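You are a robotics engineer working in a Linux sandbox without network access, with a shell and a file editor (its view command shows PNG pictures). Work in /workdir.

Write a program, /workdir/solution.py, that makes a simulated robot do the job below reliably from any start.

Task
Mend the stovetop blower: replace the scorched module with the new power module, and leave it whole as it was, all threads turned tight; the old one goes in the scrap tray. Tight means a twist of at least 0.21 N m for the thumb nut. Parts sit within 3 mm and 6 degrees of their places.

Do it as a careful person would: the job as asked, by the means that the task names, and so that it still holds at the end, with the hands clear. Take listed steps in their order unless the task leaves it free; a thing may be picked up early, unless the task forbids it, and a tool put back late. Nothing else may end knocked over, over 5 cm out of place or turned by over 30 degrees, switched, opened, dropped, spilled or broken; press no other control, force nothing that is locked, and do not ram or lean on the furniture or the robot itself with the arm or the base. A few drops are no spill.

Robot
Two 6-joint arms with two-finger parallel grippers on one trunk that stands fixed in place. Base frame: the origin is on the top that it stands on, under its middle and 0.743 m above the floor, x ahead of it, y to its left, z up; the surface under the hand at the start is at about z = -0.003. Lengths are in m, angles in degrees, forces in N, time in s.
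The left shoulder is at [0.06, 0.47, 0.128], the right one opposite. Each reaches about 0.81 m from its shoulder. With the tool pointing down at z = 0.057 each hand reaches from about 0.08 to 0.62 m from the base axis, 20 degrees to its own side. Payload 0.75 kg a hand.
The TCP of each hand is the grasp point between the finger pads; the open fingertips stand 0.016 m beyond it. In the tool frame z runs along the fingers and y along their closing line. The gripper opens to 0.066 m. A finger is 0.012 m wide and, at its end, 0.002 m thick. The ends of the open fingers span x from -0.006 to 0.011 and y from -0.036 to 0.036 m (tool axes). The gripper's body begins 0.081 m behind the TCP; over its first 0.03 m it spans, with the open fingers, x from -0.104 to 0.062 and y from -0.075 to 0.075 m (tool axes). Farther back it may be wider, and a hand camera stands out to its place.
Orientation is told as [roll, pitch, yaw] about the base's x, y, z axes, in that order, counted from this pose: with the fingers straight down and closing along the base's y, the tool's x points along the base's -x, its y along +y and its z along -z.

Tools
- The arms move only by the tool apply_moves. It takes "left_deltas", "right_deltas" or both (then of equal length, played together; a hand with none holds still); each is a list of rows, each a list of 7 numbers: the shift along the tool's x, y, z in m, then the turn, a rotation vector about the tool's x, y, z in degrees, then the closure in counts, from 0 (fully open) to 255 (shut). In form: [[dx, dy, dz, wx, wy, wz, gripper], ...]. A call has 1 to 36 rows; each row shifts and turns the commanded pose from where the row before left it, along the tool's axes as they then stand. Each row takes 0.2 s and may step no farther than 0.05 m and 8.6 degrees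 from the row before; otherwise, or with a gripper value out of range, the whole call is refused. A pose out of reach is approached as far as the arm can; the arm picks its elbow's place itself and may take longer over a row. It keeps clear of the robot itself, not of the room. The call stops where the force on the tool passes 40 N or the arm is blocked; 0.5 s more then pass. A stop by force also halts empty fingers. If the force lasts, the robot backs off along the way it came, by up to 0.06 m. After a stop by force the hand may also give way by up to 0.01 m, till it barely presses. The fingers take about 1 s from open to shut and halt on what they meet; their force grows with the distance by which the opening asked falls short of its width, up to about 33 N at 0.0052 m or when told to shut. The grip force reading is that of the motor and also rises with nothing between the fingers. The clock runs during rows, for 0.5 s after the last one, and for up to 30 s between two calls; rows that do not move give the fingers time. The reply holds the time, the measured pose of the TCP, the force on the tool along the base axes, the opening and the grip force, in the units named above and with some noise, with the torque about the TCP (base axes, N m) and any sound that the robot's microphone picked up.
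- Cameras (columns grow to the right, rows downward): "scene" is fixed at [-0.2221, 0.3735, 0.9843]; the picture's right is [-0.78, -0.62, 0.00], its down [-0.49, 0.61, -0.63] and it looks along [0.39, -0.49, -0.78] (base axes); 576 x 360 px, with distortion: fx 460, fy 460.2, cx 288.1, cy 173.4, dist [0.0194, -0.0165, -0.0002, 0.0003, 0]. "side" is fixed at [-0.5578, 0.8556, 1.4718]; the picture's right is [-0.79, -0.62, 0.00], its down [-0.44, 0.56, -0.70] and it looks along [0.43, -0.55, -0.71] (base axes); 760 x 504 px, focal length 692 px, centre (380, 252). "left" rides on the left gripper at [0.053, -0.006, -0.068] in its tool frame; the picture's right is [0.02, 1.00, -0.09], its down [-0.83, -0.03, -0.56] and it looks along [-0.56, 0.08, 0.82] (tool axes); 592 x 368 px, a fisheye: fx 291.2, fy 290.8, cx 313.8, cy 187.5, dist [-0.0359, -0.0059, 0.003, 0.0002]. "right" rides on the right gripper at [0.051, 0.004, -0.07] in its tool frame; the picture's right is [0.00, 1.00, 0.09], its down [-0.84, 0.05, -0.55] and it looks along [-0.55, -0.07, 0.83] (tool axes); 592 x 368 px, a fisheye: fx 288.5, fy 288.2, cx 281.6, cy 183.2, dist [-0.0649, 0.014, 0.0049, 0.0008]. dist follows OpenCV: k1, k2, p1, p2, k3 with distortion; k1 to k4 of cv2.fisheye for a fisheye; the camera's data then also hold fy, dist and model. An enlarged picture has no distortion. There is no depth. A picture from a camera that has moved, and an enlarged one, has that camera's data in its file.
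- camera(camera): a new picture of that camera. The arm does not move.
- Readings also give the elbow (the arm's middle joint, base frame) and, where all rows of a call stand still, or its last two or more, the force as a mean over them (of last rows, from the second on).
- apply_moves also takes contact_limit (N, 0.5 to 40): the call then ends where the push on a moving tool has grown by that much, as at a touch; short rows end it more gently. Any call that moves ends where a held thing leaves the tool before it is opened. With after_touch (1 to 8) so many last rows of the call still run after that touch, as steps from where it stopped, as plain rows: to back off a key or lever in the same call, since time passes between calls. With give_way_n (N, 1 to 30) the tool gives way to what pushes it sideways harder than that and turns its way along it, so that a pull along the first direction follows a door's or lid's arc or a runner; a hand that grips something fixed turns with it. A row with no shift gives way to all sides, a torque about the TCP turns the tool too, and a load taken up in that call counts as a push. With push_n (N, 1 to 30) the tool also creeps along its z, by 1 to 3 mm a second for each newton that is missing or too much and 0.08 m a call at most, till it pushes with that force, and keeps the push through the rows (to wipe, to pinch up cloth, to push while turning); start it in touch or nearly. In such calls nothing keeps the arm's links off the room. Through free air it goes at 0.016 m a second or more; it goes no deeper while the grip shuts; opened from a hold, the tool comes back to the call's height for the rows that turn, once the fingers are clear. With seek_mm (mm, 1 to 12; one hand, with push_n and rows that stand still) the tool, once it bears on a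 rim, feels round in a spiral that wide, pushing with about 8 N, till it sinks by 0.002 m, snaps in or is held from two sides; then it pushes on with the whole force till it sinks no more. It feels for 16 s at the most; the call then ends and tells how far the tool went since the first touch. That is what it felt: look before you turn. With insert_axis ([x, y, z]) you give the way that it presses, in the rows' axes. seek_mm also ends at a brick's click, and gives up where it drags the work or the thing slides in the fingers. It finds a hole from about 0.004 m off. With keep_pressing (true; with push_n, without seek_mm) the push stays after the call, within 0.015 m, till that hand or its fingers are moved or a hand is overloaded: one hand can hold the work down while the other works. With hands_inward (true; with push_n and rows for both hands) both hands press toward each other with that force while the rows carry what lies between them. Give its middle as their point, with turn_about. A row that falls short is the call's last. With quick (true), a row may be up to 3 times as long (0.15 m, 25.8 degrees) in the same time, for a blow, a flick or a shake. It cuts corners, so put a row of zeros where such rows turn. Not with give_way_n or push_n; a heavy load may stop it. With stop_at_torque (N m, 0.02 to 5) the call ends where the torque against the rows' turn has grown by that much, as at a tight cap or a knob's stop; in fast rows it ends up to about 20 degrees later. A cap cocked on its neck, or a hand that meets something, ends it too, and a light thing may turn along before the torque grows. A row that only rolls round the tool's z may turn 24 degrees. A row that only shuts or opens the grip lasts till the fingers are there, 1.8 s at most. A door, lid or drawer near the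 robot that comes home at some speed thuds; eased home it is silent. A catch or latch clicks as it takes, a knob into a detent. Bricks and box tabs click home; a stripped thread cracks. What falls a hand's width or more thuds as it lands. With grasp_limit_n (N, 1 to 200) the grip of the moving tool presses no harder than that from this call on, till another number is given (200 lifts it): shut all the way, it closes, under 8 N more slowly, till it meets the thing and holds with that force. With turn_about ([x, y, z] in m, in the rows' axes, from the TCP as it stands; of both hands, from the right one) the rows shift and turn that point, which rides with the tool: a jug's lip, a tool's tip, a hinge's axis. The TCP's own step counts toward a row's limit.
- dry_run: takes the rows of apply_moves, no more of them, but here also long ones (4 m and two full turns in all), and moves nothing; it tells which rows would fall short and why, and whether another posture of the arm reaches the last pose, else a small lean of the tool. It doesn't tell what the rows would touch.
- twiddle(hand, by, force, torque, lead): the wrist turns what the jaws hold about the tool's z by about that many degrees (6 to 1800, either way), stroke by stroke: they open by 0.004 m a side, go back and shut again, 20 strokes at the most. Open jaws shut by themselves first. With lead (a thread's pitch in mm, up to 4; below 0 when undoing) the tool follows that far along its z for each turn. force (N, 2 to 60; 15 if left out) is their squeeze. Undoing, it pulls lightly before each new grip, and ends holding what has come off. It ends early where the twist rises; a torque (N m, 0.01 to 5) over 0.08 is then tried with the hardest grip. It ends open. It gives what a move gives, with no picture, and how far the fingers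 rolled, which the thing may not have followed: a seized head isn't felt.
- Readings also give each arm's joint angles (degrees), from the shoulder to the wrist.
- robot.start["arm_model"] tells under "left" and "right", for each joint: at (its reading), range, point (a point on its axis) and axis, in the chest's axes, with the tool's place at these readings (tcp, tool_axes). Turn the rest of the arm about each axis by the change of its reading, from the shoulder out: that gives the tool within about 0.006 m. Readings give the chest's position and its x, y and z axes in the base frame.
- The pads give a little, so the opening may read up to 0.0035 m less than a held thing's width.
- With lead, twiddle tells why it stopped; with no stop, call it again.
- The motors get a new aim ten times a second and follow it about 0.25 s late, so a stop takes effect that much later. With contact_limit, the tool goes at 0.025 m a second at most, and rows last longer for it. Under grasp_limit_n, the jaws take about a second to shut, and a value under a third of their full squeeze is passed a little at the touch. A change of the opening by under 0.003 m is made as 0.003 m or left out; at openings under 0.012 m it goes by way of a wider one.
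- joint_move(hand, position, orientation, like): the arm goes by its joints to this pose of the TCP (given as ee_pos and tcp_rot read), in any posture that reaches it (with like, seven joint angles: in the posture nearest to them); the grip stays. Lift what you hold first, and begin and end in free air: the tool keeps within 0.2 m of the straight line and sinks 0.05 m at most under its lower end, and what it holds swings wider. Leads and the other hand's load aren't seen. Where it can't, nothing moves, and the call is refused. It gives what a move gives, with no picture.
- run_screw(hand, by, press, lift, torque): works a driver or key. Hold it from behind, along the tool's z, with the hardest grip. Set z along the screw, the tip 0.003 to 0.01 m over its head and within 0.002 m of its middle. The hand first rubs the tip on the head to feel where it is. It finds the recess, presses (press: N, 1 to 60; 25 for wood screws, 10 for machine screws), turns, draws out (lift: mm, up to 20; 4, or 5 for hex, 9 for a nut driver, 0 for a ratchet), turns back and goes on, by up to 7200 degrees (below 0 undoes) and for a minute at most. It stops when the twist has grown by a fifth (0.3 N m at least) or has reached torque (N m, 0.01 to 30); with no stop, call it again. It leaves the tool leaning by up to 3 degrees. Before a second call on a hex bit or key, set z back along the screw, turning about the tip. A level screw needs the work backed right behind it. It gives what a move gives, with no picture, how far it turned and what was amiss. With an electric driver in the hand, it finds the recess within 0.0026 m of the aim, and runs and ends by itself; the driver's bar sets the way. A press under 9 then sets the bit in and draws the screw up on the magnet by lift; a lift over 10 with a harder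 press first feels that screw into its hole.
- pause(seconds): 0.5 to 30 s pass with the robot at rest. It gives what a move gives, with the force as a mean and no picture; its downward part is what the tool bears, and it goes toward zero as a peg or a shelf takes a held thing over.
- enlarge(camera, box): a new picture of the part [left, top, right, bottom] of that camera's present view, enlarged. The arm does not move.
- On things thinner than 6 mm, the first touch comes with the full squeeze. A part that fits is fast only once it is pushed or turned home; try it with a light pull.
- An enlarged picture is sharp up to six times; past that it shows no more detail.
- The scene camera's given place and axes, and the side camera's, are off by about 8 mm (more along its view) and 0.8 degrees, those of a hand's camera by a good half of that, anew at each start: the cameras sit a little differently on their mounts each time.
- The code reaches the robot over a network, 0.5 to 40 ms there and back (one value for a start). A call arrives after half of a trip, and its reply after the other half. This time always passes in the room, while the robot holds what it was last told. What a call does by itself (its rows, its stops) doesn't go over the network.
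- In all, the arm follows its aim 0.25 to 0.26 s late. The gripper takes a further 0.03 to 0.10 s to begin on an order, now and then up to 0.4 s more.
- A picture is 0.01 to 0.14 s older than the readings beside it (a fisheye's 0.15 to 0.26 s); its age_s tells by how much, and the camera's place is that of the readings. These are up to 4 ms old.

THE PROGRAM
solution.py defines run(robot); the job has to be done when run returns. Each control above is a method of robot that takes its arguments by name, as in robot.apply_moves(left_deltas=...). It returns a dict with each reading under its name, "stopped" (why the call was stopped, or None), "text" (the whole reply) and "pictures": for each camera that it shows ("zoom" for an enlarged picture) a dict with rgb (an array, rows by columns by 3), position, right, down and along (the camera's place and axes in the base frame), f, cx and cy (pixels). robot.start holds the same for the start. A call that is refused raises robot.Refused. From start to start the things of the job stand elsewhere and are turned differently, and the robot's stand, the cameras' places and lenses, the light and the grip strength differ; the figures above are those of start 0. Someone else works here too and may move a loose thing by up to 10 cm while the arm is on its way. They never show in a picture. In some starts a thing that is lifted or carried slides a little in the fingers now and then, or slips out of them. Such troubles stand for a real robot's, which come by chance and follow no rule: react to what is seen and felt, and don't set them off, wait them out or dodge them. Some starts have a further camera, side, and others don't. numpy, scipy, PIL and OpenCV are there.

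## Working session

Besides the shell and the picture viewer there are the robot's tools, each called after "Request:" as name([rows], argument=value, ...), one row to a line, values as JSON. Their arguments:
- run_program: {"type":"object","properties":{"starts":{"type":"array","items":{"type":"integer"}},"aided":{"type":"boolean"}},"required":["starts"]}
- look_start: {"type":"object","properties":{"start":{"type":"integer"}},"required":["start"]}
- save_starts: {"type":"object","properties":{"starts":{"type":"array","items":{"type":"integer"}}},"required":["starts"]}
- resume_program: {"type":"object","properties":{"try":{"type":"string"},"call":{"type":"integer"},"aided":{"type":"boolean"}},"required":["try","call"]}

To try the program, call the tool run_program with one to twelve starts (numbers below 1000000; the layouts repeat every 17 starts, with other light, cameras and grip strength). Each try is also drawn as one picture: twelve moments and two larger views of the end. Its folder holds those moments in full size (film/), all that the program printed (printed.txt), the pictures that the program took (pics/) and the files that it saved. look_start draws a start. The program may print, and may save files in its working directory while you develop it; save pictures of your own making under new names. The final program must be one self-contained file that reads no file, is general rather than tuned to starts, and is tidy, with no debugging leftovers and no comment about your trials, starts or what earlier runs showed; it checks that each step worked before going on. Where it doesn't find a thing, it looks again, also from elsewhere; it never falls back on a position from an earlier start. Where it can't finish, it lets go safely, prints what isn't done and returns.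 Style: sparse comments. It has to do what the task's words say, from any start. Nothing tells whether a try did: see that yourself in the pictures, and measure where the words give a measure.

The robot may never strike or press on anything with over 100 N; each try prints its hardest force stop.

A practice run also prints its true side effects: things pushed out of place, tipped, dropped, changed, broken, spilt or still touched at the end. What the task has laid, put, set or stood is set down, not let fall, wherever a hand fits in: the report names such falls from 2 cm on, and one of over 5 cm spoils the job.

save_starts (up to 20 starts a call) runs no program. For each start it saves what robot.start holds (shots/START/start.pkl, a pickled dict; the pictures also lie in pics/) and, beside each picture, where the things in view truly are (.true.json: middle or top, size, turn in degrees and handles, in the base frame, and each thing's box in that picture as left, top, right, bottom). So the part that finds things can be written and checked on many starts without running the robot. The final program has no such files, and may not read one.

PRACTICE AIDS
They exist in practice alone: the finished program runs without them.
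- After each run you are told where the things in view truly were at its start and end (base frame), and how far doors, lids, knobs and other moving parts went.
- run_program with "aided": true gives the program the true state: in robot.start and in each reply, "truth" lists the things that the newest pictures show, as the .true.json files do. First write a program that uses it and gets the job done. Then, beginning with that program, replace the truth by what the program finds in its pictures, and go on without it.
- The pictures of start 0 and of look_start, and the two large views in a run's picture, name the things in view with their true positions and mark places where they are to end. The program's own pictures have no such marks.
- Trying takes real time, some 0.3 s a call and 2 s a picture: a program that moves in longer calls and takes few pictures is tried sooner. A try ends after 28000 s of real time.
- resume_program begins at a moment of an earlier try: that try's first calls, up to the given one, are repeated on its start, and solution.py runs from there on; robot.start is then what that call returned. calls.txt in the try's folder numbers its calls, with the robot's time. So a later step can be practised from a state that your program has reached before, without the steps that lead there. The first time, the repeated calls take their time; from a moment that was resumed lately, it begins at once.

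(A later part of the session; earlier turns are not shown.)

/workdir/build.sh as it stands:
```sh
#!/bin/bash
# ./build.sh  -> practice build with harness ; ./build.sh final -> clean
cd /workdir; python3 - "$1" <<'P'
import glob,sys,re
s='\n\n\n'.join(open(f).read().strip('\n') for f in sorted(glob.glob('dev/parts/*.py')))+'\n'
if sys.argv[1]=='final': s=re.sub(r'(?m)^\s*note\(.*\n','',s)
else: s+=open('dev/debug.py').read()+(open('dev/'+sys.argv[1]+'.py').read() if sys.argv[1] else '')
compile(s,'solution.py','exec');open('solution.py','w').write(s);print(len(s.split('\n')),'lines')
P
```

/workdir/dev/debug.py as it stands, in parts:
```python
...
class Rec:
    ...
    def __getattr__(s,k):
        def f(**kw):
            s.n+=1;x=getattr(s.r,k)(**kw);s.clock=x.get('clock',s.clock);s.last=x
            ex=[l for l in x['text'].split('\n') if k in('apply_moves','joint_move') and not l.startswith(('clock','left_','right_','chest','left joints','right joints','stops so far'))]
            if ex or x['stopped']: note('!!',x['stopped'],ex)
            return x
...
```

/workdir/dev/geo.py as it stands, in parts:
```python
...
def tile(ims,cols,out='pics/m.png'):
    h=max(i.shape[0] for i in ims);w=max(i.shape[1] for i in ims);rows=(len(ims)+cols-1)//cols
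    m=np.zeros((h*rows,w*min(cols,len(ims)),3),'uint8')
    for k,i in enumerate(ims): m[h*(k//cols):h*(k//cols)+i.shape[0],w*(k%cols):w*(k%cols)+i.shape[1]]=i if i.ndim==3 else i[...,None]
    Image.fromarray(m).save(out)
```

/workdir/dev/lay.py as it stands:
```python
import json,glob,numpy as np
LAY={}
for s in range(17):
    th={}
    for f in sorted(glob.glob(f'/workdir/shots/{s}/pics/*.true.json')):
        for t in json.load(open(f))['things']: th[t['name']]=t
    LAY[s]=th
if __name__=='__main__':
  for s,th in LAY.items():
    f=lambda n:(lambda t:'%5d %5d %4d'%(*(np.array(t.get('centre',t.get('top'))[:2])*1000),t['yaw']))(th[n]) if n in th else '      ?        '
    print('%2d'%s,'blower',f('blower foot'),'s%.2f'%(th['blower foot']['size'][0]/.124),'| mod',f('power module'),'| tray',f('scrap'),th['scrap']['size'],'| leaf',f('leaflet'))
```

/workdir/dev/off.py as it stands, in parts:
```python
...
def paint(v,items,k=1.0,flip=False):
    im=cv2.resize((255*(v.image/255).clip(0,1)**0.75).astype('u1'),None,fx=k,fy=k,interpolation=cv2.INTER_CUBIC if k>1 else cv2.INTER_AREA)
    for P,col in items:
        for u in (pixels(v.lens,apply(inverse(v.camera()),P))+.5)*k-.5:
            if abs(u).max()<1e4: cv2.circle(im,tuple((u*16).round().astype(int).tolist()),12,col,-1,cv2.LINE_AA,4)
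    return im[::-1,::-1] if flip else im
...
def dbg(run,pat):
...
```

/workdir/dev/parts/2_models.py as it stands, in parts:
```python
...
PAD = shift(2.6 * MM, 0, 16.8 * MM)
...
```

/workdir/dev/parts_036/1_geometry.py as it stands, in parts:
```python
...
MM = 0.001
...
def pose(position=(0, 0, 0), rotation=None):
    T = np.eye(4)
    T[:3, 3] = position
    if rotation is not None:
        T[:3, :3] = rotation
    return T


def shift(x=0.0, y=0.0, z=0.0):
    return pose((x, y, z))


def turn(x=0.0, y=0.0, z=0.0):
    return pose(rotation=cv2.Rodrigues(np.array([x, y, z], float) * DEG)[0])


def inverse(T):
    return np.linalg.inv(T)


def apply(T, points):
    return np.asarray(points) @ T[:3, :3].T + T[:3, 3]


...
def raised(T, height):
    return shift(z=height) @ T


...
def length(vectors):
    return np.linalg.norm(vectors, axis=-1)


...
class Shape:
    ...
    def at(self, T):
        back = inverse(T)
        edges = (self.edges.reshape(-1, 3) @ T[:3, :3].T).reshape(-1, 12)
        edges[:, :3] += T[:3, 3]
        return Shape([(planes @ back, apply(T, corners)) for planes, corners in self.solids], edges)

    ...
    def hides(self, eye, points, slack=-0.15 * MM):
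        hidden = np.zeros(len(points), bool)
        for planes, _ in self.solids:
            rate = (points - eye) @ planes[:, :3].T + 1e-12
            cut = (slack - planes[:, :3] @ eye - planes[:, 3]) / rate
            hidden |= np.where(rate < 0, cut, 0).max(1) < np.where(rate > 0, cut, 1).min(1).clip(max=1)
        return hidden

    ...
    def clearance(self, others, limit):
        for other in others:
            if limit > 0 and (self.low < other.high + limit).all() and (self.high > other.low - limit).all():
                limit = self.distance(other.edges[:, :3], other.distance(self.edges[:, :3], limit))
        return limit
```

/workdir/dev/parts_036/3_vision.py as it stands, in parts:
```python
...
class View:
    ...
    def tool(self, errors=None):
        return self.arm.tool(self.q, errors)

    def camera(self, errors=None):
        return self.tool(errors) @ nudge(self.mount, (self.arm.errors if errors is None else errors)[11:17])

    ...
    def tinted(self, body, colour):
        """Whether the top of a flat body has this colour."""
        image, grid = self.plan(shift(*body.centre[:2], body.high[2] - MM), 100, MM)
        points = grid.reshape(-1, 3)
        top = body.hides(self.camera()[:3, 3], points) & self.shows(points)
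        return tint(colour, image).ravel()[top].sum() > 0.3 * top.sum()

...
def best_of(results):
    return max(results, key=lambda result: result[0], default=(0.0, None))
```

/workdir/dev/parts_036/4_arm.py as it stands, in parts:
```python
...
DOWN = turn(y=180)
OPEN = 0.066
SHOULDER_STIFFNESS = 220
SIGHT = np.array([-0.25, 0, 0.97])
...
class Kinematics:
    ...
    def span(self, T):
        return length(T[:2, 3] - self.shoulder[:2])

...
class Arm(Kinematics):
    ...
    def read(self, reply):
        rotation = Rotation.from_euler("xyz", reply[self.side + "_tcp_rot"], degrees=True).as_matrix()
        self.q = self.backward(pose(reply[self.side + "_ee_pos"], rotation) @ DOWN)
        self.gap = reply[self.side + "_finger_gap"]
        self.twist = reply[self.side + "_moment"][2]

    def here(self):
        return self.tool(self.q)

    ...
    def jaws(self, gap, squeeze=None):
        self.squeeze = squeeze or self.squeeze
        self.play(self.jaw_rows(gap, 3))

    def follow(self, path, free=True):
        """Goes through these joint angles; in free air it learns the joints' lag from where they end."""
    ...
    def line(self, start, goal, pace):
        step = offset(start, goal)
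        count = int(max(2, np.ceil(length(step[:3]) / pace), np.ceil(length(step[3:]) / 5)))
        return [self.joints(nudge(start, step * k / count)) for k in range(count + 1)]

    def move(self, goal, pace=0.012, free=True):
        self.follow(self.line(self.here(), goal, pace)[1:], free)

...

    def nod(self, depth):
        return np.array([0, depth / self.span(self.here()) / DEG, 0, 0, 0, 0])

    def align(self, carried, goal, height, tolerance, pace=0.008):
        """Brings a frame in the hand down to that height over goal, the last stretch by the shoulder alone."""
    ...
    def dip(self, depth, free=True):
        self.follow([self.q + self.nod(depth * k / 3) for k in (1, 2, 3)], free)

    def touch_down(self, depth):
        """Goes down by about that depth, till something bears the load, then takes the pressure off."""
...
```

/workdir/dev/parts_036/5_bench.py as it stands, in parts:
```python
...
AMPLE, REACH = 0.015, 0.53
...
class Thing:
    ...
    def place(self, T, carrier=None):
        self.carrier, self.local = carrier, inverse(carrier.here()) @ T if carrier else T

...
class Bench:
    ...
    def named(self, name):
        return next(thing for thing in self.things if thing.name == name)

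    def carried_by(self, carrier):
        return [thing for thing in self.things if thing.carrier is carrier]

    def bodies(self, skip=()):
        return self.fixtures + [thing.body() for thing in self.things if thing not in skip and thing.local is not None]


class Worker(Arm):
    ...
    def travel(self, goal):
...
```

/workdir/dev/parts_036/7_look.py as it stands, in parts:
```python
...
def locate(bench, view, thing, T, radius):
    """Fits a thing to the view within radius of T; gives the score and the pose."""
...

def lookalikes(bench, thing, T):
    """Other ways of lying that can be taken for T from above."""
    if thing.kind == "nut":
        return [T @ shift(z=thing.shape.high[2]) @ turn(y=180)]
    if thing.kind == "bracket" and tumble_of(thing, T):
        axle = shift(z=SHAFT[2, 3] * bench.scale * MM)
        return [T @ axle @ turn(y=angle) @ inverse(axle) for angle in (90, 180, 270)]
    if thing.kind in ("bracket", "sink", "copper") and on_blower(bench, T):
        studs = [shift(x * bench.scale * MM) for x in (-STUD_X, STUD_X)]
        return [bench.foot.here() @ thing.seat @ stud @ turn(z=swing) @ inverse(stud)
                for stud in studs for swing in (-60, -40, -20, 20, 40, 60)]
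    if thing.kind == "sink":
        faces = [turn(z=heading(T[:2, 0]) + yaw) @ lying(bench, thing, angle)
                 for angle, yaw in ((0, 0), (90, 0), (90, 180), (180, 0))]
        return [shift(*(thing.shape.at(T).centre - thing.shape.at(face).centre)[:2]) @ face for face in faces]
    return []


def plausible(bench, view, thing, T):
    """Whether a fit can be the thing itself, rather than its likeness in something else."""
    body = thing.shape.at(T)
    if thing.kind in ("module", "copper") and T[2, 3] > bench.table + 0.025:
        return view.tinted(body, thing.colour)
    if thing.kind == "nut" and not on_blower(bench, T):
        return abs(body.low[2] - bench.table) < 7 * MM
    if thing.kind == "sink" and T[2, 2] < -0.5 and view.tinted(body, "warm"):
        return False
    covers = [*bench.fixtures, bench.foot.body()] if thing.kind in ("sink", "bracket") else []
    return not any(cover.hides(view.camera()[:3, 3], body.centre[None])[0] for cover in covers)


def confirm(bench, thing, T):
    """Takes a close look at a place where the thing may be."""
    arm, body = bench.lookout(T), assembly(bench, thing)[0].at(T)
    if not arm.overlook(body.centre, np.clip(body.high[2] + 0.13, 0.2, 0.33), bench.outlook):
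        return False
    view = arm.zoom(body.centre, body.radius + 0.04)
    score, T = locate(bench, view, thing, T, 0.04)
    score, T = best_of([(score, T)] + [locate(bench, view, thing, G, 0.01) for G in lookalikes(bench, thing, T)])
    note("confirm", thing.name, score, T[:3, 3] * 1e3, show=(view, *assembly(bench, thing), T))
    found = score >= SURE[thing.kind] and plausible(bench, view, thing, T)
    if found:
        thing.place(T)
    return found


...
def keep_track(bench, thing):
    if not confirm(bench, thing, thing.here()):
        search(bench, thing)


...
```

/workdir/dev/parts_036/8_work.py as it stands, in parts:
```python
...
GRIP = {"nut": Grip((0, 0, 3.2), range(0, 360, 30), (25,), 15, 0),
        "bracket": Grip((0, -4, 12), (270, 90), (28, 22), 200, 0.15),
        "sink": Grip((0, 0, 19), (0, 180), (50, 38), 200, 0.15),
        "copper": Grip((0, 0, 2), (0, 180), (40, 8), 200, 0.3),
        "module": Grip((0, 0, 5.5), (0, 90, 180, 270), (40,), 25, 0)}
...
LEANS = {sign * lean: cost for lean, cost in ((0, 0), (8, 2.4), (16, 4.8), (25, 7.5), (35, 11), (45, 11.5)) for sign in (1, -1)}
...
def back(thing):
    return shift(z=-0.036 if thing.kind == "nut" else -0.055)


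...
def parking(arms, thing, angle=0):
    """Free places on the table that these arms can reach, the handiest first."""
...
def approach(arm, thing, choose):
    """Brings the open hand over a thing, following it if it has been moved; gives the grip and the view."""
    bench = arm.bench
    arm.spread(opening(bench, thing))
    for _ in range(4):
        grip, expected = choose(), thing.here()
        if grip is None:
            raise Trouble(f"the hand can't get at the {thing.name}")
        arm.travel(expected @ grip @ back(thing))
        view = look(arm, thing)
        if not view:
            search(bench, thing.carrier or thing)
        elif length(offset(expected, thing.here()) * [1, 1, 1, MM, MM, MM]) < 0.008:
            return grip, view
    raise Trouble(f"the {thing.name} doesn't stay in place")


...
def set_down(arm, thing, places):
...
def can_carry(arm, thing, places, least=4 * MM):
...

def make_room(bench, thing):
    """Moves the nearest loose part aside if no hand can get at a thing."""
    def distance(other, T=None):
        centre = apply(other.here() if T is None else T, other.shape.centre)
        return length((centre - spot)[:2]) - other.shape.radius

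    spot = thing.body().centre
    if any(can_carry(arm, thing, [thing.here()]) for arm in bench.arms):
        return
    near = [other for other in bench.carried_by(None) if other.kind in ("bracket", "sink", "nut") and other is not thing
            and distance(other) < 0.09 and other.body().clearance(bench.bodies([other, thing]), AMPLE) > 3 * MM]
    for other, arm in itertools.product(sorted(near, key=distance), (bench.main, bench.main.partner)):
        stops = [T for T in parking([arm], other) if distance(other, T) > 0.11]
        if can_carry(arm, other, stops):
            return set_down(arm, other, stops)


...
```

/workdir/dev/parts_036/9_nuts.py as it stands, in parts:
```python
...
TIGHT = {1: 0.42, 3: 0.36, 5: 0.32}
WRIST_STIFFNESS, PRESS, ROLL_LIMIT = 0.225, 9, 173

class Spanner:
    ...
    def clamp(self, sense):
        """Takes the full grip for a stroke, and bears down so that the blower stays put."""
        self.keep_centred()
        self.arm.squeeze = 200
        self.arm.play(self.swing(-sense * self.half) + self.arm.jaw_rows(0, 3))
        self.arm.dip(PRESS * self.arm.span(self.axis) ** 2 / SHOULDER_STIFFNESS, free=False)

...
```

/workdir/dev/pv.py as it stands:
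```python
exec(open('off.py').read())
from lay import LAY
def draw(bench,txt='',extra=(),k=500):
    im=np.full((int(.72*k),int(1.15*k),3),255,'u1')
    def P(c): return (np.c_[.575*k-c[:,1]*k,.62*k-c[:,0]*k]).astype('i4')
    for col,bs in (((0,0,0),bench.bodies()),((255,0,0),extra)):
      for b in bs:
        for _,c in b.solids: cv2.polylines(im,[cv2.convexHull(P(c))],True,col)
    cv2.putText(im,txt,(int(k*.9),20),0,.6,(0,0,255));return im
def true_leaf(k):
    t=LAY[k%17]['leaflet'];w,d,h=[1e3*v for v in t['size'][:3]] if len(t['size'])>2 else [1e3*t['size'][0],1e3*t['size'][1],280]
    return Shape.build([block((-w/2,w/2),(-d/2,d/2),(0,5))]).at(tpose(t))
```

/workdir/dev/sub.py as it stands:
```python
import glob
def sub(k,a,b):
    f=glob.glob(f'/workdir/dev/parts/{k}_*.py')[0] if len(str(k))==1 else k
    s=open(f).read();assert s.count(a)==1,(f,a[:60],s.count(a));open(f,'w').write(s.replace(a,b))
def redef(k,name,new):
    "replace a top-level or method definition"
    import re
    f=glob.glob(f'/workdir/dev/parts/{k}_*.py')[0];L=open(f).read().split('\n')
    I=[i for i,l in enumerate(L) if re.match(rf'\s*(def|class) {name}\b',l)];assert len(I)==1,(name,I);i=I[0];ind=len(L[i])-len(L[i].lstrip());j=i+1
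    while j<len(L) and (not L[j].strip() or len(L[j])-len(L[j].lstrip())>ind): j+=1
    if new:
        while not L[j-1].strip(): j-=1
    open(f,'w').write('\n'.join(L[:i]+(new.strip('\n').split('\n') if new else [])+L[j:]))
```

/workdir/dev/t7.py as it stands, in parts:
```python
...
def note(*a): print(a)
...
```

View /workdir/pics/m.png

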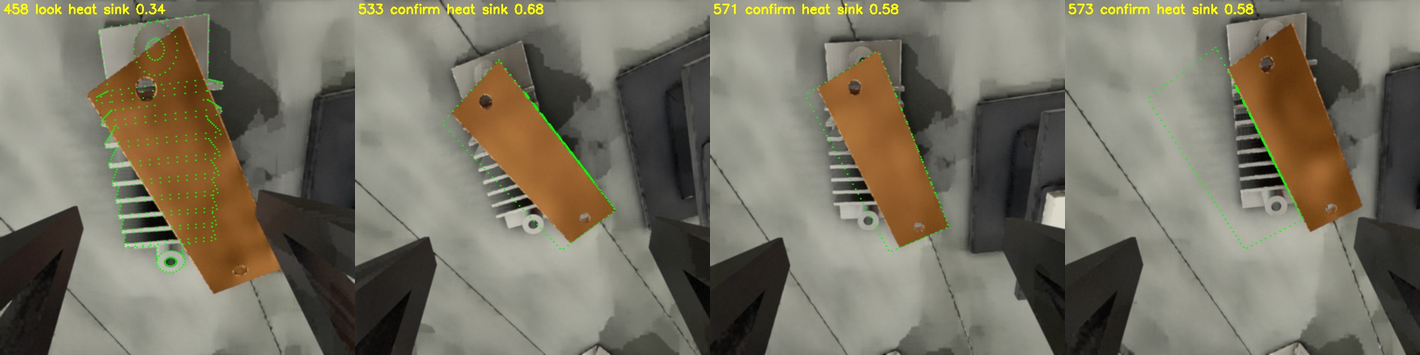

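```bash
cd /workdir/dev; python3 - <<'E'
from sub import *
sub(7,'''def lookalikes(bench, thing, T):
    """Other ways of lying that can be taken for T from above."""
''','''def lookalikes(bench, view, thing, T):
    """Other ways of lying that can be taken for T in this view."""
''')
sub(7,'''for face in faces]
    return []
''','''for face in faces]
    eye, centre = view.camera()[:3, 3], thing.shape.at(T).centre
    stands = [other.body() for other in bench.carried_by(None) if other.kind in ("sink", "copper") and other is not thing]
    return [pose((eye - centre) * (stand.high[2] - T[2, 3]) / (eye - centre)[2]) @ T
            for stand in stands if thing.kind in ("copper", "module") and stand.hides(eye, centre[None], 0.02)[0]]
''')
sub(7,'for G in lookalikes(bench, thing, T)])','for G in lookalikes(bench, view, thing, T)])')
sub(7,'''        return view.tinted(body, thing.colour)
''','''        return view.tinted(body, thing.colour)
    if thing.kind == "module":
        return view.tinted(body, "brass") == (thing.colour == "brass")
''')
redef(8,'make_room','''def drag(bench, thing):
    """Draws a part out of a tight spot, with the shut fingers pressed on its top."""
    def freedom(step):
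        return sum(body.at(pose(step * share)).clearance(others, 0.05) for share in (0.3, 0.6, 1))

    def room(arm, tool):
        return min(arm.room(T, 0, others) for T in (tool, tool @ back(thing), pose(step) @ tool))

    body, others = thing.body(), bench.bodies([thing])
    steps = [apply(turn(z=yaw), [far, 0, 0]) for far in (0.02, 0.045) for yaw in range(0, 360, 20)]
    step = max((step for step in steps if step[0] > 0 or body.low[0] + step[0] > -0.04), key=freedom)
    tools = [(cost * MM, shift(*body.centre[:2], body.high[2]) @ turn(z=spin) @ DOWN @ turn(y=lean) @ inverse(PAD))
             for lean, cost in LEANS.items() for spin in range(0, 360, 30) if abs(lean) < 30]
    merit, (arm, tool) = best_of([(room(arm, T) - cost - 0.01 * arm.span(T), (arm, T))
                                  for arm in bench.arms for cost, T in tools])
    note("drag", thing.name, merit * 1e3, step * 1e3, arm.side, tool[2, 2])
    if merit < -5 * MM or room(arm, tool) < 4 * MM:
        return
    arm.jaws(0, GRIP["nut"].squeeze)
    arm.travel(tool @ back(thing))
    thing.lost = True
    arm.align(PAD, tool @ PAD, 5 * MM, 2 * MM)
    arm.touch_down(6 * MM)
    pressed = raised(arm.here(), -arm.give(PRESS))
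    arm.follow(arm.line(pressed, pose(step) @ pressed, 0.004), free=False)
    thing.place(pose(step) @ thing.here())
    arm.move(arm.here() @ back(thing), 0.008, free=False)
    keep_track(bench, thing)
    thing.lost = False


def make_room(bench, thing):
    """If no hand can get at a thing, moves the nearest loose part aside, or else draws the thing out."""
    def distance(other, T=None):
        centre = apply(other.here() if T is None else T, other.shape.centre)
        return length((centre - spot)[:2]) - other.shape.radius

    spot = thing.body().centre
    if any(can_carry(arm, thing, [thing.here()]) for arm in bench.arms):
        return
    near = [other for other in bench.carried_by(None) if other.kind in ("bracket", "sink", "nut") and other is not thing
            and distance(other) < 0.09 and other.body().clearance(bench.bodies([other, thing]), AMPLE) > 3 * MM]
    for other, arm in itertools.product(sorted(near, key=distance), (bench.main, bench.main.partner)):
        stops = [T for T in parking([arm], other) if distance(other, T) > 0.11]
        if can_carry(arm, other, stops):
            return set_down(arm, other, stops)
    if thing.carrier is None and thing.kind != "bracket" and spot[2] < bench.table + 0.035:
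        drag(bench, thing)
''')
sub(4,'''    def nod(self, depth):''','''    def give(self, force):
        """How far the command has to lie below what the hand touches for it to press that hard."""
        return force * self.span(self.here()) ** 2 / SHOULDER_STIFFNESS

    def nod(self, depth):''')
sub(4,'SHOULDER_STIFFNESS = 220','SHOULDER_STIFFNESS, PRESS = 220, 9')
sub(9,'WRIST_STIFFNESS, PRESS, ROLL_LIMIT = 0.225, 9, 173','WRIST_STIFFNESS, ROLL_LIMIT = 0.225, 173')
sub(9,'self.arm.dip(PRESS * self.arm.span(self.axis) ** 2 / SHOULDER_STIFFNESS, free=False)','self.arm.dip(self.arm.give(PRESS), free=False)')
sub(8,'''        if grip is None:
''','''        if grip is None:
            thing.lost = thing.carrier is None
''')
E
cd ..; for s in 39 45 41 48 49 43 47; do echo == $s; grep "INJECT\|=====\|AGAIN" runs/036_start$s/log.txt | cut -c1-90 | grep -v "unload\|stand_back" | tail -n 14 | uniq -f1; done
```

```text
== 39
227 ===== take_off motor bracket 595 649
245 ===== take_off heat sink 632 684
262 ===== take_off copper plate 669 717
291 ===== scrap scorched module 722 760
314 ===== put_on power module 771 797
373 ===== put_on copper plate 888 890
391 INJECT copper plate [151.7 231.3 177.8] 0.00
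391 AGAIN injected
403 AGAIN the hand can't get at the copper plate
== 45
689 INJECT copper plate [85.8 -136.6 181.9] 0.00
689 AGAIN injected
699 ===== scrap scorched module 2118 2314
714 INJECT scorched module [64.3 -222.4 192.0] 0.00
714 AGAIN injected
750 ===== put_on power module 2213 2383
791 ===== put_on copper plate 2292 2443
812 AGAIN the hand can't get at the copper plate
== 41
534 INJECT motor bracket [136.7 179.8 169.0] 0.00
534 AGAIN injected
557 AGAIN the motor bracket has shifted in the fingers
649 ===== put_on second nut 1453 1496
666 INJECT second nut [240.9 254.4 192.4] 0.00
666 AGAIN injected
762 ===== put_on first nut 1724 1758
821 AGAIN the hand can't get at the first nut
== 48
242 AGAIN injected
254 ===== take_off heat sink 698 819
272 ===== take_off copper plate 730 848
308 ===== scrap scorched module 794 894
344 INJECT scorched module [119.8 40.2 28.6] 0.00
344 AGAIN injected
382 ===== put_on power module 960 1011
450 AGAIN the power module can't be found
== 49
317 ===== take_off copper plate 817 855
340 INJECT copper plate [149.7 -7.8 161.2] 0.00
340 AGAIN injected
369 ===== scrap scorched module 913 927
391 ===== put_on power module 954 962
431 ===== put_on copper plate 1031 1019
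470 ===== put_on heat sink 1101 1079
471 AGAIN the hand can't get at the heat sink
== 43
317 ===== take_off copper plate 751 799
339 AGAIN stopped in row 19 (right hand): the held thing left the tool; the commanded pose
351 ===== scrap scorched module 820 848
374 ===== put_on power module 868 888
387 INJECT power module [49.5 -111.5 157.0] 0.00
387 AGAIN injected
455 ===== put_on copper plate 1027 1002
546 AGAIN the heat sink can't be found
573 AGAIN the hand can't get at the heat sink
575 AGAIN the hand can't get at the copper plate
== 47
151 ===== take_off second nut 361 455
244 ===== take_off motor bracket 596 789
264 ===== take_off heat sink 641 830
276 INJECT heat sink [162.4 95.4 132.0] 0.00
276 AGAIN injected
303 ===== take_off copper plate 715 891
331 ===== scrap scorched module 766 930
351 INJECT scorched module [159.2 82.4 179.4] 0.00
351 AGAIN injected
388 ===== put_on power module 880 1014
407 AGAIN the hand can't get at the power module
436 AGAIN stopped in row 1 (right hand): the force on the tool passed its limit at 48 N (t
450 AGAIN stopped in row 1 (right hand): the force on the tool passed its limit at 44 N (t
457 AGAIN stopped in row 8 (right hand): the force on the tool passed its limit at 48 N (t
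```

```bash
cd /workdir; grep -n "def drag\|def give\|def fit_leaflet\|def lookalikes\|def easel" dev/parts/*.py; ls runs/036_start39/dbg/*step* runs/036_start45/dbg/*step* | tr '\n' ' '; cd dev; python3 - <<'E'
exec(open('off.py').read())
for n,J,(v,name,T) in dbg('036_start43','0351_confirm'):
    b=J.bench;t=b.named(name)
    for G in lookalikes(b,v,t,T):
        s,F=locate(b,v,t,G,0.01);print(s,G[:3,3]*1e3,F[:3,3]*1e3,plausible(b,v,t,F))
E
cd ..; echo /workdir/runs/036_start45/dbg/0791_step.pkl > dev/resume.txt; ./build.sh
```

```text
dev/parts/2_models.py:64:def easel(margin):
dev/parts/4_arm.py:174:    def give(self, force):
dev/parts/6_survey.py:52:def fit_leaflet(views, table, covers):
dev/parts/7_look.py:121:def lookalikes(bench, view, thing, T):
dev/parts/8_work.py:299:def drag(bench, thing):
dev/parts/z_job.py:164:    def give_up(self):
runs/036_start39/dbg/0000_step.pkl runs/036_start39/dbg/0070_step.pkl runs/036_start39/dbg/0136_step.pkl runs/036_start39/dbg/0227_step.pkl runs/036_start39/dbg/0245_step.pkl runs/036_start39/dbg/0262_step.pkl runs/036_start39/dbg/0291_step.pkl runs/036_start39/dbg/0314_step.pkl runs/036_start39/dbg/0373_step.pkl runs/036_start39/dbg/0409_step.pkl runs/036_start39/dbg/0410_step.pkl runs/036_start45/dbg/0000_step.pkl runs/036_start45/dbg/0076_step.pkl runs/036_start45/dbg/0152_step.pkl runs/036_start45/dbg/0211_step.pkl runs/036_start45/dbg/0645_step.pkl runs/036_start45/dbg/0667_step.pkl runs/036_start45/dbg/0699_step.pkl runs/036_start45/dbg/0750_step.pkl runs/036_start45/dbg/0791_step.pkl runs/036_start45/dbg/0821_step.pkl 0.7002315405478499 [241.23677536 -61.30347975  35.6099028 ] [246.11740364 -69.66530107  34.00204588] True
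2103 lines
```

Request:
resume_program(try="036_start45", call=791)

```text
start 45: the program ran to its end; ended at 3913 s after 895 calls; force stops 0; side effects: none; picture: runs/037_start45/film.png
truly, at the start (base frame, m): blower foot middle [0.154, -0.141, 0.067], turned -108.0 degrees; power module middle [0.111, 0.012, 0.0], turned 51.0 degrees; heat sink middle [0.154, -0.141, 0.102], turned -108.0 degrees; motor bracket middle [0.143, -0.138, 0.138], turned -108.0 degrees; propeller middle [0.117, -0.129, 0.143], turned -108.0 degrees; thumb nut middle [0.169, -0.097, 0.136], turned 8.0 degrees; thumb nut middle [0.14, -0.185, 0.134], turned -108.0 degrees; scorched module middle [0.154, -0.141, 0.072], turned -108.0 degrees; scrap top [0.023, -0.307, -0.002], turned -163.0 degrees; leaflet middle [0.46, 0.161, 0.135], turned -97.0 degrees; scrap tray middle [0.023, -0.307, 0.006], turned -163.0 degrees
truly, at the end (base frame, m): blower foot middle [0.149, -0.148, 0.067], turned -124.0 degrees; power module middle [0.149, -0.147, 0.072], turned 56.0 degrees; heat sink middle [0.149, -0.148, 0.102], turned -124.0 degrees; motor bracket middle [0.139, -0.14, 0.138], turned -124.0 degrees; propeller middle [0.116, -0.125, 0.143], turned -124.0 degrees; thumb nut middle [0.175, -0.109, 0.134], turned -26.0 degrees; thumb nut middle [0.123, -0.186, 0.135], turned 128.0 degrees; scorched module middle [0.023, -0.311, 0.003], turned -162.0 degrees; scrap top [0.023, -0.308, -0.002], turned -162.0 degrees; leaflet middle [0.46, 0.161, 0.135], turned -97.0 degrees; scrap tray middle [0.023, -0.308, 0.006], turned -162.0 degrees
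The blower is mended, and the scorched module is in the scrap tray.
1686 calls 3137 s
```

```bash
cd /workdir; grep -v "grip" runs/037_start45/log.txt | sed -n '1,/put_on heat/p' | grep -n -A22 "drag" | cut -c1-170 | head -60; rm -rf runs/037*/pics runs/037*/dbg/*.pkl; echo /workdir/runs/036_start39/dbg/0409_step.pkl > dev/resume.txt
```

```text
23:814 drag copper plate 8.39 [-45.0 0.0 0.0] right -0.99
24-817   moved [3.6 -1.3 1.6 -1.7 -2.6 4.1] [-1.7 0.2 0.1] [1.6 5.7 9.1 -3.4 -14.3 4.4] [0.8 -0.6 1.9 -0.5 -0.2 2.2]
25-818   moved [1.3 -0.3 -2.1 0.8 5.6 -0.8] [-0.8 -0.4 1.0] [-1.6 3.7 4.0 -1.1 -10.3 0.4] [2.5 0.2 -1.6 1.4 7.0 -0.7]
26-819   moved [-0.3 -1.9 2.6 -4.2 -6.3 2.6] [1.0 0.9 0.3] [0.0 1.2 0.0 0.0 0.0 0.0] [2.2 -1.5 1.0 -2.8 0.7 1.9]
27-820   moved [-2.6 2.3 0.1 0.7 -0.8 -2.8] [1.3 -0.4 -1.4] [0.0 0.9 0.0 0.0 0.0 0.0] [-0.3 2.2 1.1 -2.1 -0.1 -0.9]
28-821   moved [0.7 1.6 -0.1 -1.3 2.7 3.0] [0.0 -1.1 -0.8] [0.0 0.0 0.0 0.8 0.0 0.0] [0.4 3.8 1.0 -4.3 2.5 2.1]
29-822   moved [-1.1 -3.8 0.2 2.8 -1.0 -3.6] [-0.1 0.8 2.0] [0.0 0.7 0.0 0.0 0.0 0.0] [-0.7 -3.1 1.2 -1.5 1.5 -1.5]
30-822 touch 2.12 3.88
31-823   moved [0.0 -7.0 -0.2 0.0 0.1 -0.0] [-0.1 1.5 4.2] [0.0 0.7 0.0 0.0 0.0 0.0] [-0.7 -6.3 0.9 -1.5 1.6 -1.5]
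32-823 touch 0.00 3.88
33-824   moved [0.0 -12.8 0.1 -0.0 -0.2 0.0] [-0.1 2.6 7.4] [0.0 1.3 0.0 0.0 0.0 0.0] [-0.7 -12.0 1.0 -1.6 1.4 -1.4]
34-824 touch 0.10 3.77
35-826   moved [-1.1 -7.2 -0.2 -6.6 2.2 2.5] [2.3 1.2 4.5] [3.2 0.3 -0.5 0.1 0.6 3.1] [-2.4 -5.8 4.9 -10.0 0.5 2.4]
36-827   moved [0.5 2.0 -0.3 1.3 0.3 0.5] [-0.6 -0.2 -1.1] [0.9 -4.3 -3.2 0.8 7.5 -0.6] [-0.8 19.3 5.8 -2.1 -1.4 3.7]
37-828   moved [-0.3 2.0 -3.6 2.4 1.7 -3.7] [-0.7 1.1 0.8] [-4.6 -6.6 -7.3 5.4 13.3 43.7] [1.3 17.6 3.6 -1.0 -0.0 -3.8]
38-830 confirm copper plate 0.76 [50.8 -134.4 -5.3]
39-832   moved [-1.1 1.5 -1.2 -0.8 -2.5 -2.6] [0.9 1.4 -0.4] [-0.0 2.7 3.5 -0.0 -6.3 -37.6] [0.3 2.0 -1.1 -1.4 2.0 1.5]
40-833 look copper plate 0.74 [0.3 0.0 -0.6 -0.0 0.0 -0.1]
41-834   moved [0.6 -3.7 3.0 0.5 -2.7 5.0] [-0.5 -0.5 1.0] [0.2 3.9 3.4 0.2 -8.7 0.1] [-0.1 -2.6 2.4 -2.0 0.9 3.9]
42-835   moved [-0.1 2.1 1.3 0.2 -4.0 -2.3] [0.0 0.1 -1.7] [0.0 0.0 0.0 0.8 0.8 0.0] [-0.1 -0.4 3.6 -2.3 -5.2 1.6]
43-836   moved [0.0 -0.4 -0.5 -0.1 5.7 0.4] [0.0 -1.5 0.4] [0.0 0.9 0.0 0.0 0.0 0.0] [-0.1 -1.0 3.1 -2.4 0.5 2.0]
44-837   moved [0.2 1.6 0.4 3.5 -0.9 -3.1] [-1.0 -0.3 -1.1] [0.0 0.9 0.0 0.0 0.0 0.0] [0.1 0.9 3.5 1.1 -0.5 -1.1]
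45-838 closed copper plate -0.39 [0.4 -2.5 -2.0 -0.4 0.0 -0.2]
```

Request:
resume_program(try="036_start39", call=409)

```text
start 39: the program ran to its end; ended at 3587 s after 1332 calls; force stops 0; side effects: none; picture: runs/038_start39/film.png
truly, at the start (base frame, m): blower foot middle [0.2, 0.204, 0.074], turned -121.0 degrees; power module middle [0.098, -0.159, -0.001], turned -124.0 degrees; copper plate middle [0.2, 0.204, 0.09], turned -121.0 degrees; heat sink middle [0.2, 0.204, 0.114], turned -121.0 degrees; motor bracket middle [0.188, 0.211, 0.153], turned -121.0 degrees; propeller middle [0.162, 0.227, 0.159], turned -121.0 degrees; thumb nut middle [0.226, 0.249, 0.151], turned -158.0 degrees; thumb nut middle [0.173, 0.16, 0.151], turned -180.0 degrees; scorched module middle [0.2, 0.204, 0.08], turned -121.0 degrees; scrap top [0.155, -0.021, -0.003], turned -62.0 degrees; leaflet middle [0.447, 0.245, 0.127], turned -97.0 degrees
truly, at the end (base frame, m): blower foot middle [0.196, 0.198, 0.074], turned -125.0 degrees; power module middle [0.197, 0.198, 0.08], turned 55.0 degrees; copper plate middle [0.196, 0.198, 0.09], turned 55.0 degrees; heat sink middle [0.197, 0.198, 0.114], turned -125.0 degrees; motor bracket middle [0.185, 0.206, 0.153], turned -125.0 degrees; propeller middle [0.16, 0.223, 0.159], turned -125.0 degrees; thumb nut middle [0.226, 0.24, 0.149], turned -137.0 degrees; thumb nut middle [0.167, 0.156, 0.149], turned 2.0 degrees; scorched module middle [0.151, -0.017, 0.003], turned -157.0 degrees; scrap top [0.155, -0.021, -0.003], turned -62.0 degrees; leaflet middle [0.447, 0.245, 0.127], turned -97.0 degrees
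Mishap: the hand can't get at the copper plate
Mishap: the hand can't get at the copper plate
Mishap: the hand can't get at the copper plate
Mishap: the hand can't get at the copper plate
Mishap: the hand can't get at the copper plate
Mishap: the hand can't get at the copper plate
The blower is mended, and the scorched module is in the scrap tray.
1741 calls 2903 s
```

```bash
cd /workdir; grep -v "moved\|touch" runs/038_start39/log.txt | sed -n '1,/put_on heat/p' | uniq -c | cut -c1-150 | head -70
```

```text
      1 409 ===== put_on copper plate 0 626
      3 409 grip copper plate -1000.00
      1 409 grip motor bracket -27.27
      1 409 grip heat sink 2.71
      1 409 grip heat sink -1000.00
      1 409 drag copper plate 6.26 [-20.0 0.0 0.0] left -1.00
      1 410 !! None ['head pan, tilt: [4.5, 68.8]']
      1 411 !! None ['head pan, tilt: [4.5, 68.8]']
      1 412 !! None ['head pan, tilt: [4.5, 68.8]']
      1 413 !! None ['head pan, tilt: [4.5, 68.8]']
      1 414 !! None ['head pan, tilt: [4.5, 68.8]']
      1 415 !! None ['head pan, tilt: [4.5, 68.8]']
      1 416 !! None ['head pan, tilt: [4.5, 68.8]']
      1 417 !! None ['head pan, tilt: [4.5, 68.8]']
      1 418 !! None ['head pan, tilt: [4.5, 68.8]']
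      1 419 !! None ['head pan, tilt: [4.5, 68.8]']
      1 420 !! None ['head pan, tilt: [4.5, 68.8]']
      1 421 !! None ['head pan, tilt: [4.5, 68.8]']
      1 422 !! None ['head pan, tilt: [4.5, 68.8]']
      1 423 !! None ['head pan, tilt: [4.5, 68.8]']
      1 424 !! None ['head pan, tilt: [4.5, 68.8]']
      1 425 confirm copper plate 0.66 [139.7 231.7 -5.9]
      3 425 grip copper plate -1000.00
      1 425 grip motor bracket -27.27
      1 425 grip heat sink 2.71
      1 425 grip heat sink -1000.00
      1 425 drag copper plate 7.62 [-3.5 19.7 0.0] left -1.00
      1 426 !! None ['head pan, tilt: [4.5, 68.8]']
      1 427 !! None ['head pan, tilt: [4.5, 68.8]']
      1 428 !! None ['head pan, tilt: [4.5, 68.8]']
      1 429 !! None ['head pan, tilt: [4.5, 68.8]']
      1 430 !! None ['head pan, tilt: [4.5, 68.8]']
      1 431 !! None ['head pan, tilt: [4.5, 68.8]']
      1 432 !! None ['head pan, tilt: [4.5, 68.8]']
      1 433 !! None ['head pan, tilt: [4.5, 68.8]']
      1 434 !! None ['head pan, tilt: [4.5, 68.8]']
      1 435 !! None ['head pan, tilt: [4.5, 68.8]']
      1 436 !! None ['head pan, tilt: [4.5, 68.8]']
      1 437 !! None ['head pan, tilt: [4.5, 68.8]']
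      1 438 !! None ['head pan, tilt: [4.5, 68.8]']
      1 439 confirm copper plate 0.64 [138.6 235.3 -6.0]
      3 439 grip copper plate -1000.00
      1 439 grip motor bracket -27.27
      1 439 grip heat sink 2.71
      1 439 grip heat sink -1000.00
      1 439 drag copper plate 9.08 [3.5 19.7 0.0] left -1.00
      1 440 !! None ['head pan, tilt: [4.5, 68.8]']
      1 441 !! None ['head pan, tilt: [4.5, 68.8]']
      1 442 !! None ['head pan, tilt: [4.5, 68.8]']
      1 443 !! None ['head pan, tilt: [4.5, 68.8]']
      1 444 !! None ['head pan, tilt: [4.5, 68.8]']
      1 445 !! None ['head pan, tilt: [4.5, 68.8]']
      1 446 !! None ['head pan, tilt: [4.5, 68.8]']
      1 447 !! None ['head pan, tilt: [4.5, 68.8]']
      1 448 !! None ['head pan, tilt: [4.5, 68.8]']
      1 449 !! None ['head pan, tilt: [4.5, 68.8]']
      1 450 !! None ['head pan, tilt: [4.5, 68.8]']
      1 451 !! None ['head pan, tilt: [4.5, 68.8]']
      1 452 !! None ['head pan, tilt: [4.5, 68.8]']
      1 453 confirm copper plate 0.66 [140.0 241.0 -6.2]
      3 453 grip copper plate -1000.00
      1 453 grip heat sink 2.71
      1 453 grip heat sink -1000.00
      1 453 grip motor bracket -27.27
      1 453 drag copper plate 6.83 [3.5 19.7 0.0] left -1.00
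      1 454 !! None ['head pan, tilt: [4.5, 68.8]']
      1 455 !! None ['head pan, tilt: [4.5, 68.8]']
      1 456 !! None ['head pan, tilt: [4.5, 68.8]']
      1 457 !! None ['head pan, tilt: [4.5, 68.8]']
      1 458 !! None ['head pan, tilt: [4.5, 68.8]']
```

```bash
cd /workdir; grep -c "head pan" runs/037_start45/log.txt runs/038_start39/log.txt runs/036_start39/log.txt; sed -i "s/'stops so far'))/'stops so far','head pan'))/" dev/debug.py; grep -v "moved\|touch\|head pan\| grip " runs/038_start39/log.txt | sed -n '1,/put_on heat/p' | cut -c1-110 | head -90; grep '!!' runs/038_start39/log.txt | cut -d' ' -f2- | sort | uniq -c | sort -rn | head -5
```

```text
runs/037_start45/log.txt:0
runs/038_start39/log.txt:1158
runs/036_start39/log.txt:303
409 ===== put_on copper plate 0 626
409 drag copper plate 6.26 [-20.0 0.0 0.0] left -1.00
425 confirm copper plate 0.66 [139.7 231.7 -5.9]
425 drag copper plate 7.62 [-3.5 19.7 0.0] left -1.00
439 confirm copper plate 0.64 [138.6 235.3 -6.0]
439 drag copper plate 9.08 [3.5 19.7 0.0] left -1.00
453 confirm copper plate 0.66 [140.0 241.0 -6.2]
453 drag copper plate 6.83 [3.5 19.7 0.0] left -1.00
467 confirm copper plate 0.64 [141.9 245.8 -6.5]
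467 drag copper plate 7.16 [-15.3 -12.9 0.0] left -1.00
481 confirm copper plate 0.66 [133.6 234.2 -6.2]
482 AGAIN the hand can't get at the copper plate
491 confirm copper plate 0.66 [133.9 234.5 -6.2]
491 drag copper plate 7.35 [3.5 19.7 0.0] left -1.00
505 confirm copper plate 0.65 [134.2 236.9 -5.8]
505 drag copper plate 7.28 [22.5 39.0 0.0] left -1.00
518 confirm copper plate 0.64 [142.1 245.6 -6.1]
518 drag copper plate 7.31 [-15.3 -12.9 0.0] left -1.00
532 confirm copper plate 0.66 [132.9 232.5 -6.3]
532 drag copper plate 7.51 [3.5 19.7 0.0] left -1.00
546 confirm copper plate 0.65 [133.3 235.7 -5.9]
546 drag copper plate 7.63 [22.5 39.0 0.0] left -1.00
560 confirm copper plate 0.65 [143.8 247.4 -6.8]
561 AGAIN the hand can't get at the copper plate
570 confirm copper plate 0.72 [143.8 247.3 -6.8]
570 drag copper plate 6.18 [-15.3 -12.9 0.0] left -1.00
584 confirm copper plate 0.74 [132.2 235.0 -5.2]
584 drag copper plate 7.74 [22.5 39.0 0.0] left -1.00
598 confirm copper plate 0.76 [143.8 249.7 -6.1]
598 drag copper plate 6.96 [-15.3 -12.9 0.0] left -1.00
613 confirm copper plate 0.77 [133.2 237.8 -5.6]
613 drag copper plate 7.55 [22.5 39.0 0.0] left -1.00
627 confirm copper plate 0.75 [142.2 248.6 -6.2]
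627 drag copper plate 6.89 [-15.3 -12.9 0.0] left -1.00
641 confirm copper plate 0.76 [131.0 235.8 -5.5]
642 AGAIN the hand can't get at the copper plate
651 confirm copper plate 0.71 [130.9 235.2 -6.5]
651 drag copper plate 6.42 [22.5 39.0 0.0] left -1.00
666 confirm copper plate 0.71 [143.5 250.0 -6.5]
666 drag copper plate 6.52 [-15.3 -12.9 0.0] left -1.00
680 confirm copper plate 0.69 [135.3 239.6 -6.7]
680 drag copper plate 6.36 [-15.3 -12.9 0.0] left -1.00
696 confirm copper plate 0.72 [123.5 226.9 -6.5]
696 drag copper plate 6.48 [10.0 17.3 0.0] left -1.00
711 confirm copper plate 0.71 [130.4 233.6 -6.7]
711 drag copper plate 6.30 [22.5 39.0 0.0] left -1.00
725 confirm copper plate 0.69 [140.8 245.2 -6.6]
726 AGAIN the hand can't get at the copper plate
735 confirm copper plate 0.69 [140.8 244.9 -6.9]
735 drag copper plate 6.28 [-15.3 -12.9 0.0] left -1.00
749 confirm copper plate 0.70 [130.2 233.8 -6.4]
749 drag copper plate 6.73 [22.5 39.0 0.0] left -1.00
763 confirm copper plate 0.74 [147.2 253.6 -6.8]
763 drag copper plate 7.89 [3.5 19.7 0.0] left -0.96
779 confirm copper plate 0.76 [147.8 257.1 -6.5]
779 drag copper plate 7.92 [3.5 19.7 0.0] left -0.96
793 confirm copper plate 0.72 [148.5 260.6 -6.4]
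793 drag copper plate 7.95 [10.0 17.3 0.0] left -0.96
809 confirm copper plate 0.72 [154.6 265.4 -6.9]
810 AGAIN the hand can't get at the copper plate
819 confirm copper plate 0.80 [155.1 265.4 -5.9]
819 drag copper plate 8.36 [3.5 19.7 0.0] left -0.99
835 confirm copper plate 0.80 [155.9 268.8 -6.9]
835 drag copper plate 8.05 [3.5 19.7 0.0] left -0.99
851 confirm copper plate 0.80 [158.1 275.9 -6.9]
854 look motor bracket 0.51 [0.5 0.4 -0.4 0.2 -0.5 0.1]
867 closed motor bracket -0.95 [-1.0 1.5 -1.2 0.6 0.0 -0.2]
869 look motor bracket 0.44 [-1.4 1.0 1.3 0.5 0.9 -0.3]
872 look motor bracket 0.43 [0.2 0.1 0.1 0.1 0.0 -0.1]
879 look motor bracket 0.54 [1.1 -0.0 -2.1 0.3 1.1 0.6]
882 look heat sink 0.74 [0.5 -0.3 -0.1 -0.1 -0.0 0.1]
889 closed heat sink -0.22 [-0.5 0.3 -0.3 -0.4 0.0 -0.5]
891 look heat sink 0.72 [-0.1 -0.4 -0.7 -0.4 0.1 -0.5]
894 look heat sink 0.72 [0.0 0.2 0.2 0.1 -0.0 0.0]
900 look heat sink 0.71 [0.1 -0.0 0.3 -0.1 -0.1 -0.0]
900 drag copper plate 10.42 [-42.3 -15.4 0.0] left -0.99
918 confirm copper plate 0.83 [146.0 268.2 -7.5]
919 AGAIN the hand can't get at the copper plate
928 confirm copper plate 0.65 [145.7 268.5 -5.9]
928 drag copper plate 10.43 [-42.3 -15.4 0.0] left -0.99
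946 confirm copper plate 0.69 [113.2 251.4 -6.0]
949 look copper plate 0.77 [0.5 -0.2 -0.4 -0.0 0.0 -0.2]
955 closed copper plate -0.31 [0.2 3.0 -0.6 0.3 0.3 -0.3]
957 look copper plate 0.72 [-1.3 0.7 -1.1 -0.6 1.2 -0.5]
959 look copper plate 0.72 [-0.3 -0.1 0.1 0.3 -0.1 0.1]
961 look blower 0.60 [0.6 -0.6 0.0 -0.0 -0.0 0.0]
963 look copper plate 0.70 [0.2 -0.3 0.0 -0.0 0.1 -0.1]
973 look copper plate 0.73 [0.0 0.2 -0.3 0.1 -0.1 0.0]
973 entry 0 0 [4.9 5.4] [-0.0 0.1 63.4 0.4 0.3 -0.0]
975 look copper plate 0.75 [-0.3 0.0 -0.1 0.0 0.1 0.0]
   1158 !! None ['head pan, tilt: [4.5, 68.8]']
```

```bash
cd /workdir/dev; python3 - <<'E'
exec(open('pv.py').read())
ims=[]
for n,J,(v,name,T) in dbg('038_start39','0425_confirm'):
    ims+=[draw(J.bench,n,[true_leaf(39)],700),paint(v,[],0.85)]
tile(ims,2)
E
```

```text
(no output)
```

View /workdir/pics/m.png

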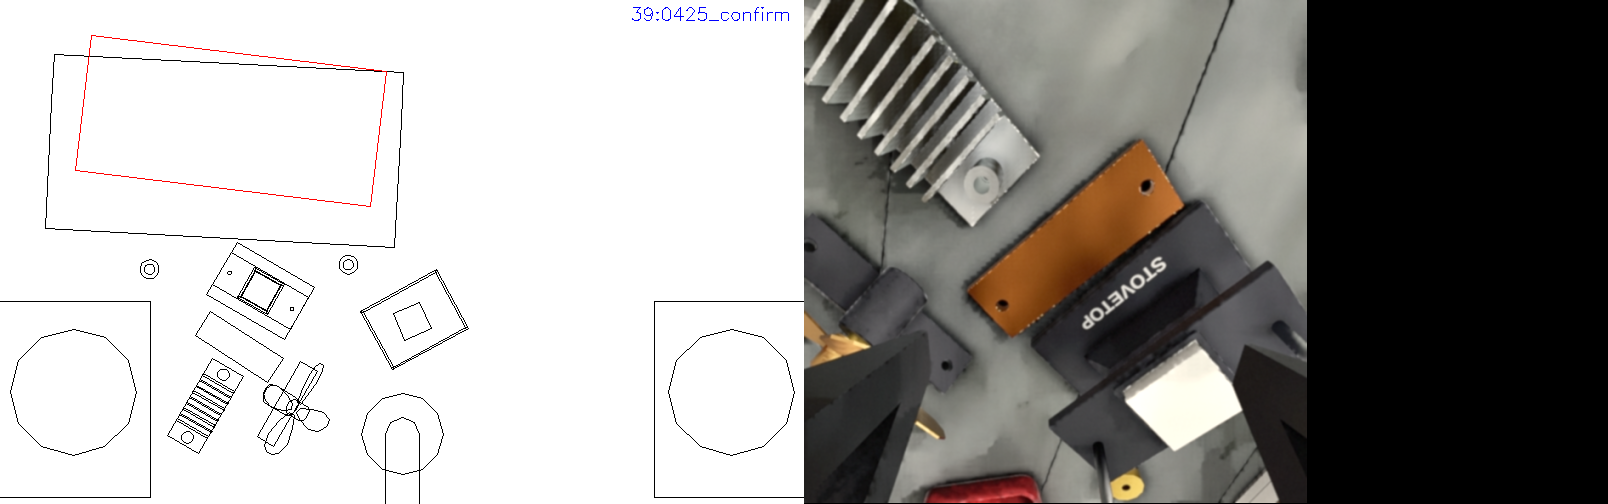

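```bash
cd /workdir; grep -v "head pan\| grip " runs/038_start39/log.txt | awk '$1>=505 && $1<=518 || $1>=425 && $1<=439' | cut -c1-160 | grep -v "^\(50[6-9]\|42[6-9]\)"
```

```text
425 confirm copper plate 0.66 [139.7 231.7 -5.9]
425 drag copper plate 7.62 [-3.5 19.7 0.0] left -1.00
430   moved [-0.6 -0.4 0.3 1.0 -0.8 -1.2] [0.0 -0.2 0.1] [0.0 0.7 0.0 0.0 0.0 0.0] [2.7 -1.7 0.5 -1.4 -0.9 3.0]
431   moved [-1.4 -1.2 -0.5 1.0 0.8 -3.0] [-0.3 -0.4 0.7] [0.0 0.7 0.0 0.0 0.0 0.0] [1.3 -2.6 0.1 -0.4 -0.1 -0.0]
431 touch 2.48 3.52
432   moved [-1.9 -1.1 0.3 0.9 -0.0 -3.4] [-0.6 -0.2 0.4] [0.0 0.7 0.0 0.0 0.0 0.0] [-0.6 -2.5 0.4 0.4 -0.1 -3.4]
432 touch 2.79 0.73
433   moved [-0.5 -6.8 -0.2 1.0 0.5 -1.2] [0.5 -1.2 3.1] [0.0 0.7 0.0 0.0 0.0 0.0] [-1.1 -8.1 0.1 1.4 0.4 -4.5]
433 touch 0.10 0.63
435   moved [-4.6 -4.2 -2.2 -0.1 -4.8 -5.4] [-0.5 -4.5 2.6] [0.7 -3.3 3.9 0.0 -0.6 0.7] [-5.5 10.4 -5.1 2.2 -1.0 -8.1]
436   moved [-0.8 0.6 0.4 -0.4 -5.2 3.3] [0.1 -1.6 -0.4] [-0.1 -5.8 -3.7 -0.1 9.6 0.1] [0.9 14.3 9.7 1.5 -7.6 0.6]
437   moved [-0.1 -2.3 -1.7 0.1 1.6 1.2] [-0.1 0.2 1.8] [1.8 -10.0 -12.5 -0.4 24.0 35.0] [-1.0 9.6 8.9 1.7 -0.8 -1.5]
439 confirm copper plate 0.64 [138.6 235.3 -6.0]
439 drag copper plate 9.08 [3.5 19.7 0.0] left -1.00
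505 confirm copper plate 0.65 [134.2 236.9 -5.8]
505 drag copper plate 7.28 [22.5 39.0 0.0] left -1.00
510   moved [0.4 -0.2 1.1 -2.0 -1.2 3.0] [-0.4 0.2 -0.3] [0.0 1.3 0.0 0.0 0.0 0.0] [0.9 -2.3 -0.0 -0.6 0.3 0.1]
511   moved [0.1 2.4 1.0 0.5 -1.1 -0.1] [-0.1 0.8 -1.4] [0.0 0.7 0.0 0.0 0.0 0.0] [1.0 0.3 1.0 -0.1 -0.8 -0.0]
511 touch 4.44 1.56
512   moved [-0.5 -4.9 -0.1 0.5 -0.0 -1.9] [0.2 -1.0 2.1] [0.0 0.7 0.0 0.0 0.0 0.0] [0.5 -7.0 0.9 0.4 -0.8 -1.9]
512 touch 0.93 0.63
514   moved [-5.0 -4.9 -1.8 0.1 -2.0 1.1] [-0.3 -3.5 2.5] [4.0 -1.9 2.0 -0.0 -0.1 4.0] [-6.0 9.7 -3.6 -2.7 1.0 -2.0]
515   moved [5.4 -3.3 1.9 3.3 0.5 1.4] [2.2 2.3 0.4] [-0.0 -5.9 -4.0 -0.0 9.9 0.0] [-1.1 10.4 8.8 0.1 -1.7 -0.4]
516   moved [-1.6 -1.7 0.5 -0.1 0.5 -4.0] [-0.8 0.3 0.3] [-0.5 -7.0 -9.5 -0.2 17.0 45.7] [-1.1 10.3 8.8 1.7 -1.7 -7.1]
518 confirm copper plate 0.64 [142.1 245.6 -6.1]
518 drag copper plate 7.31 [-15.3 -12.9 0.0] left -1.00
```

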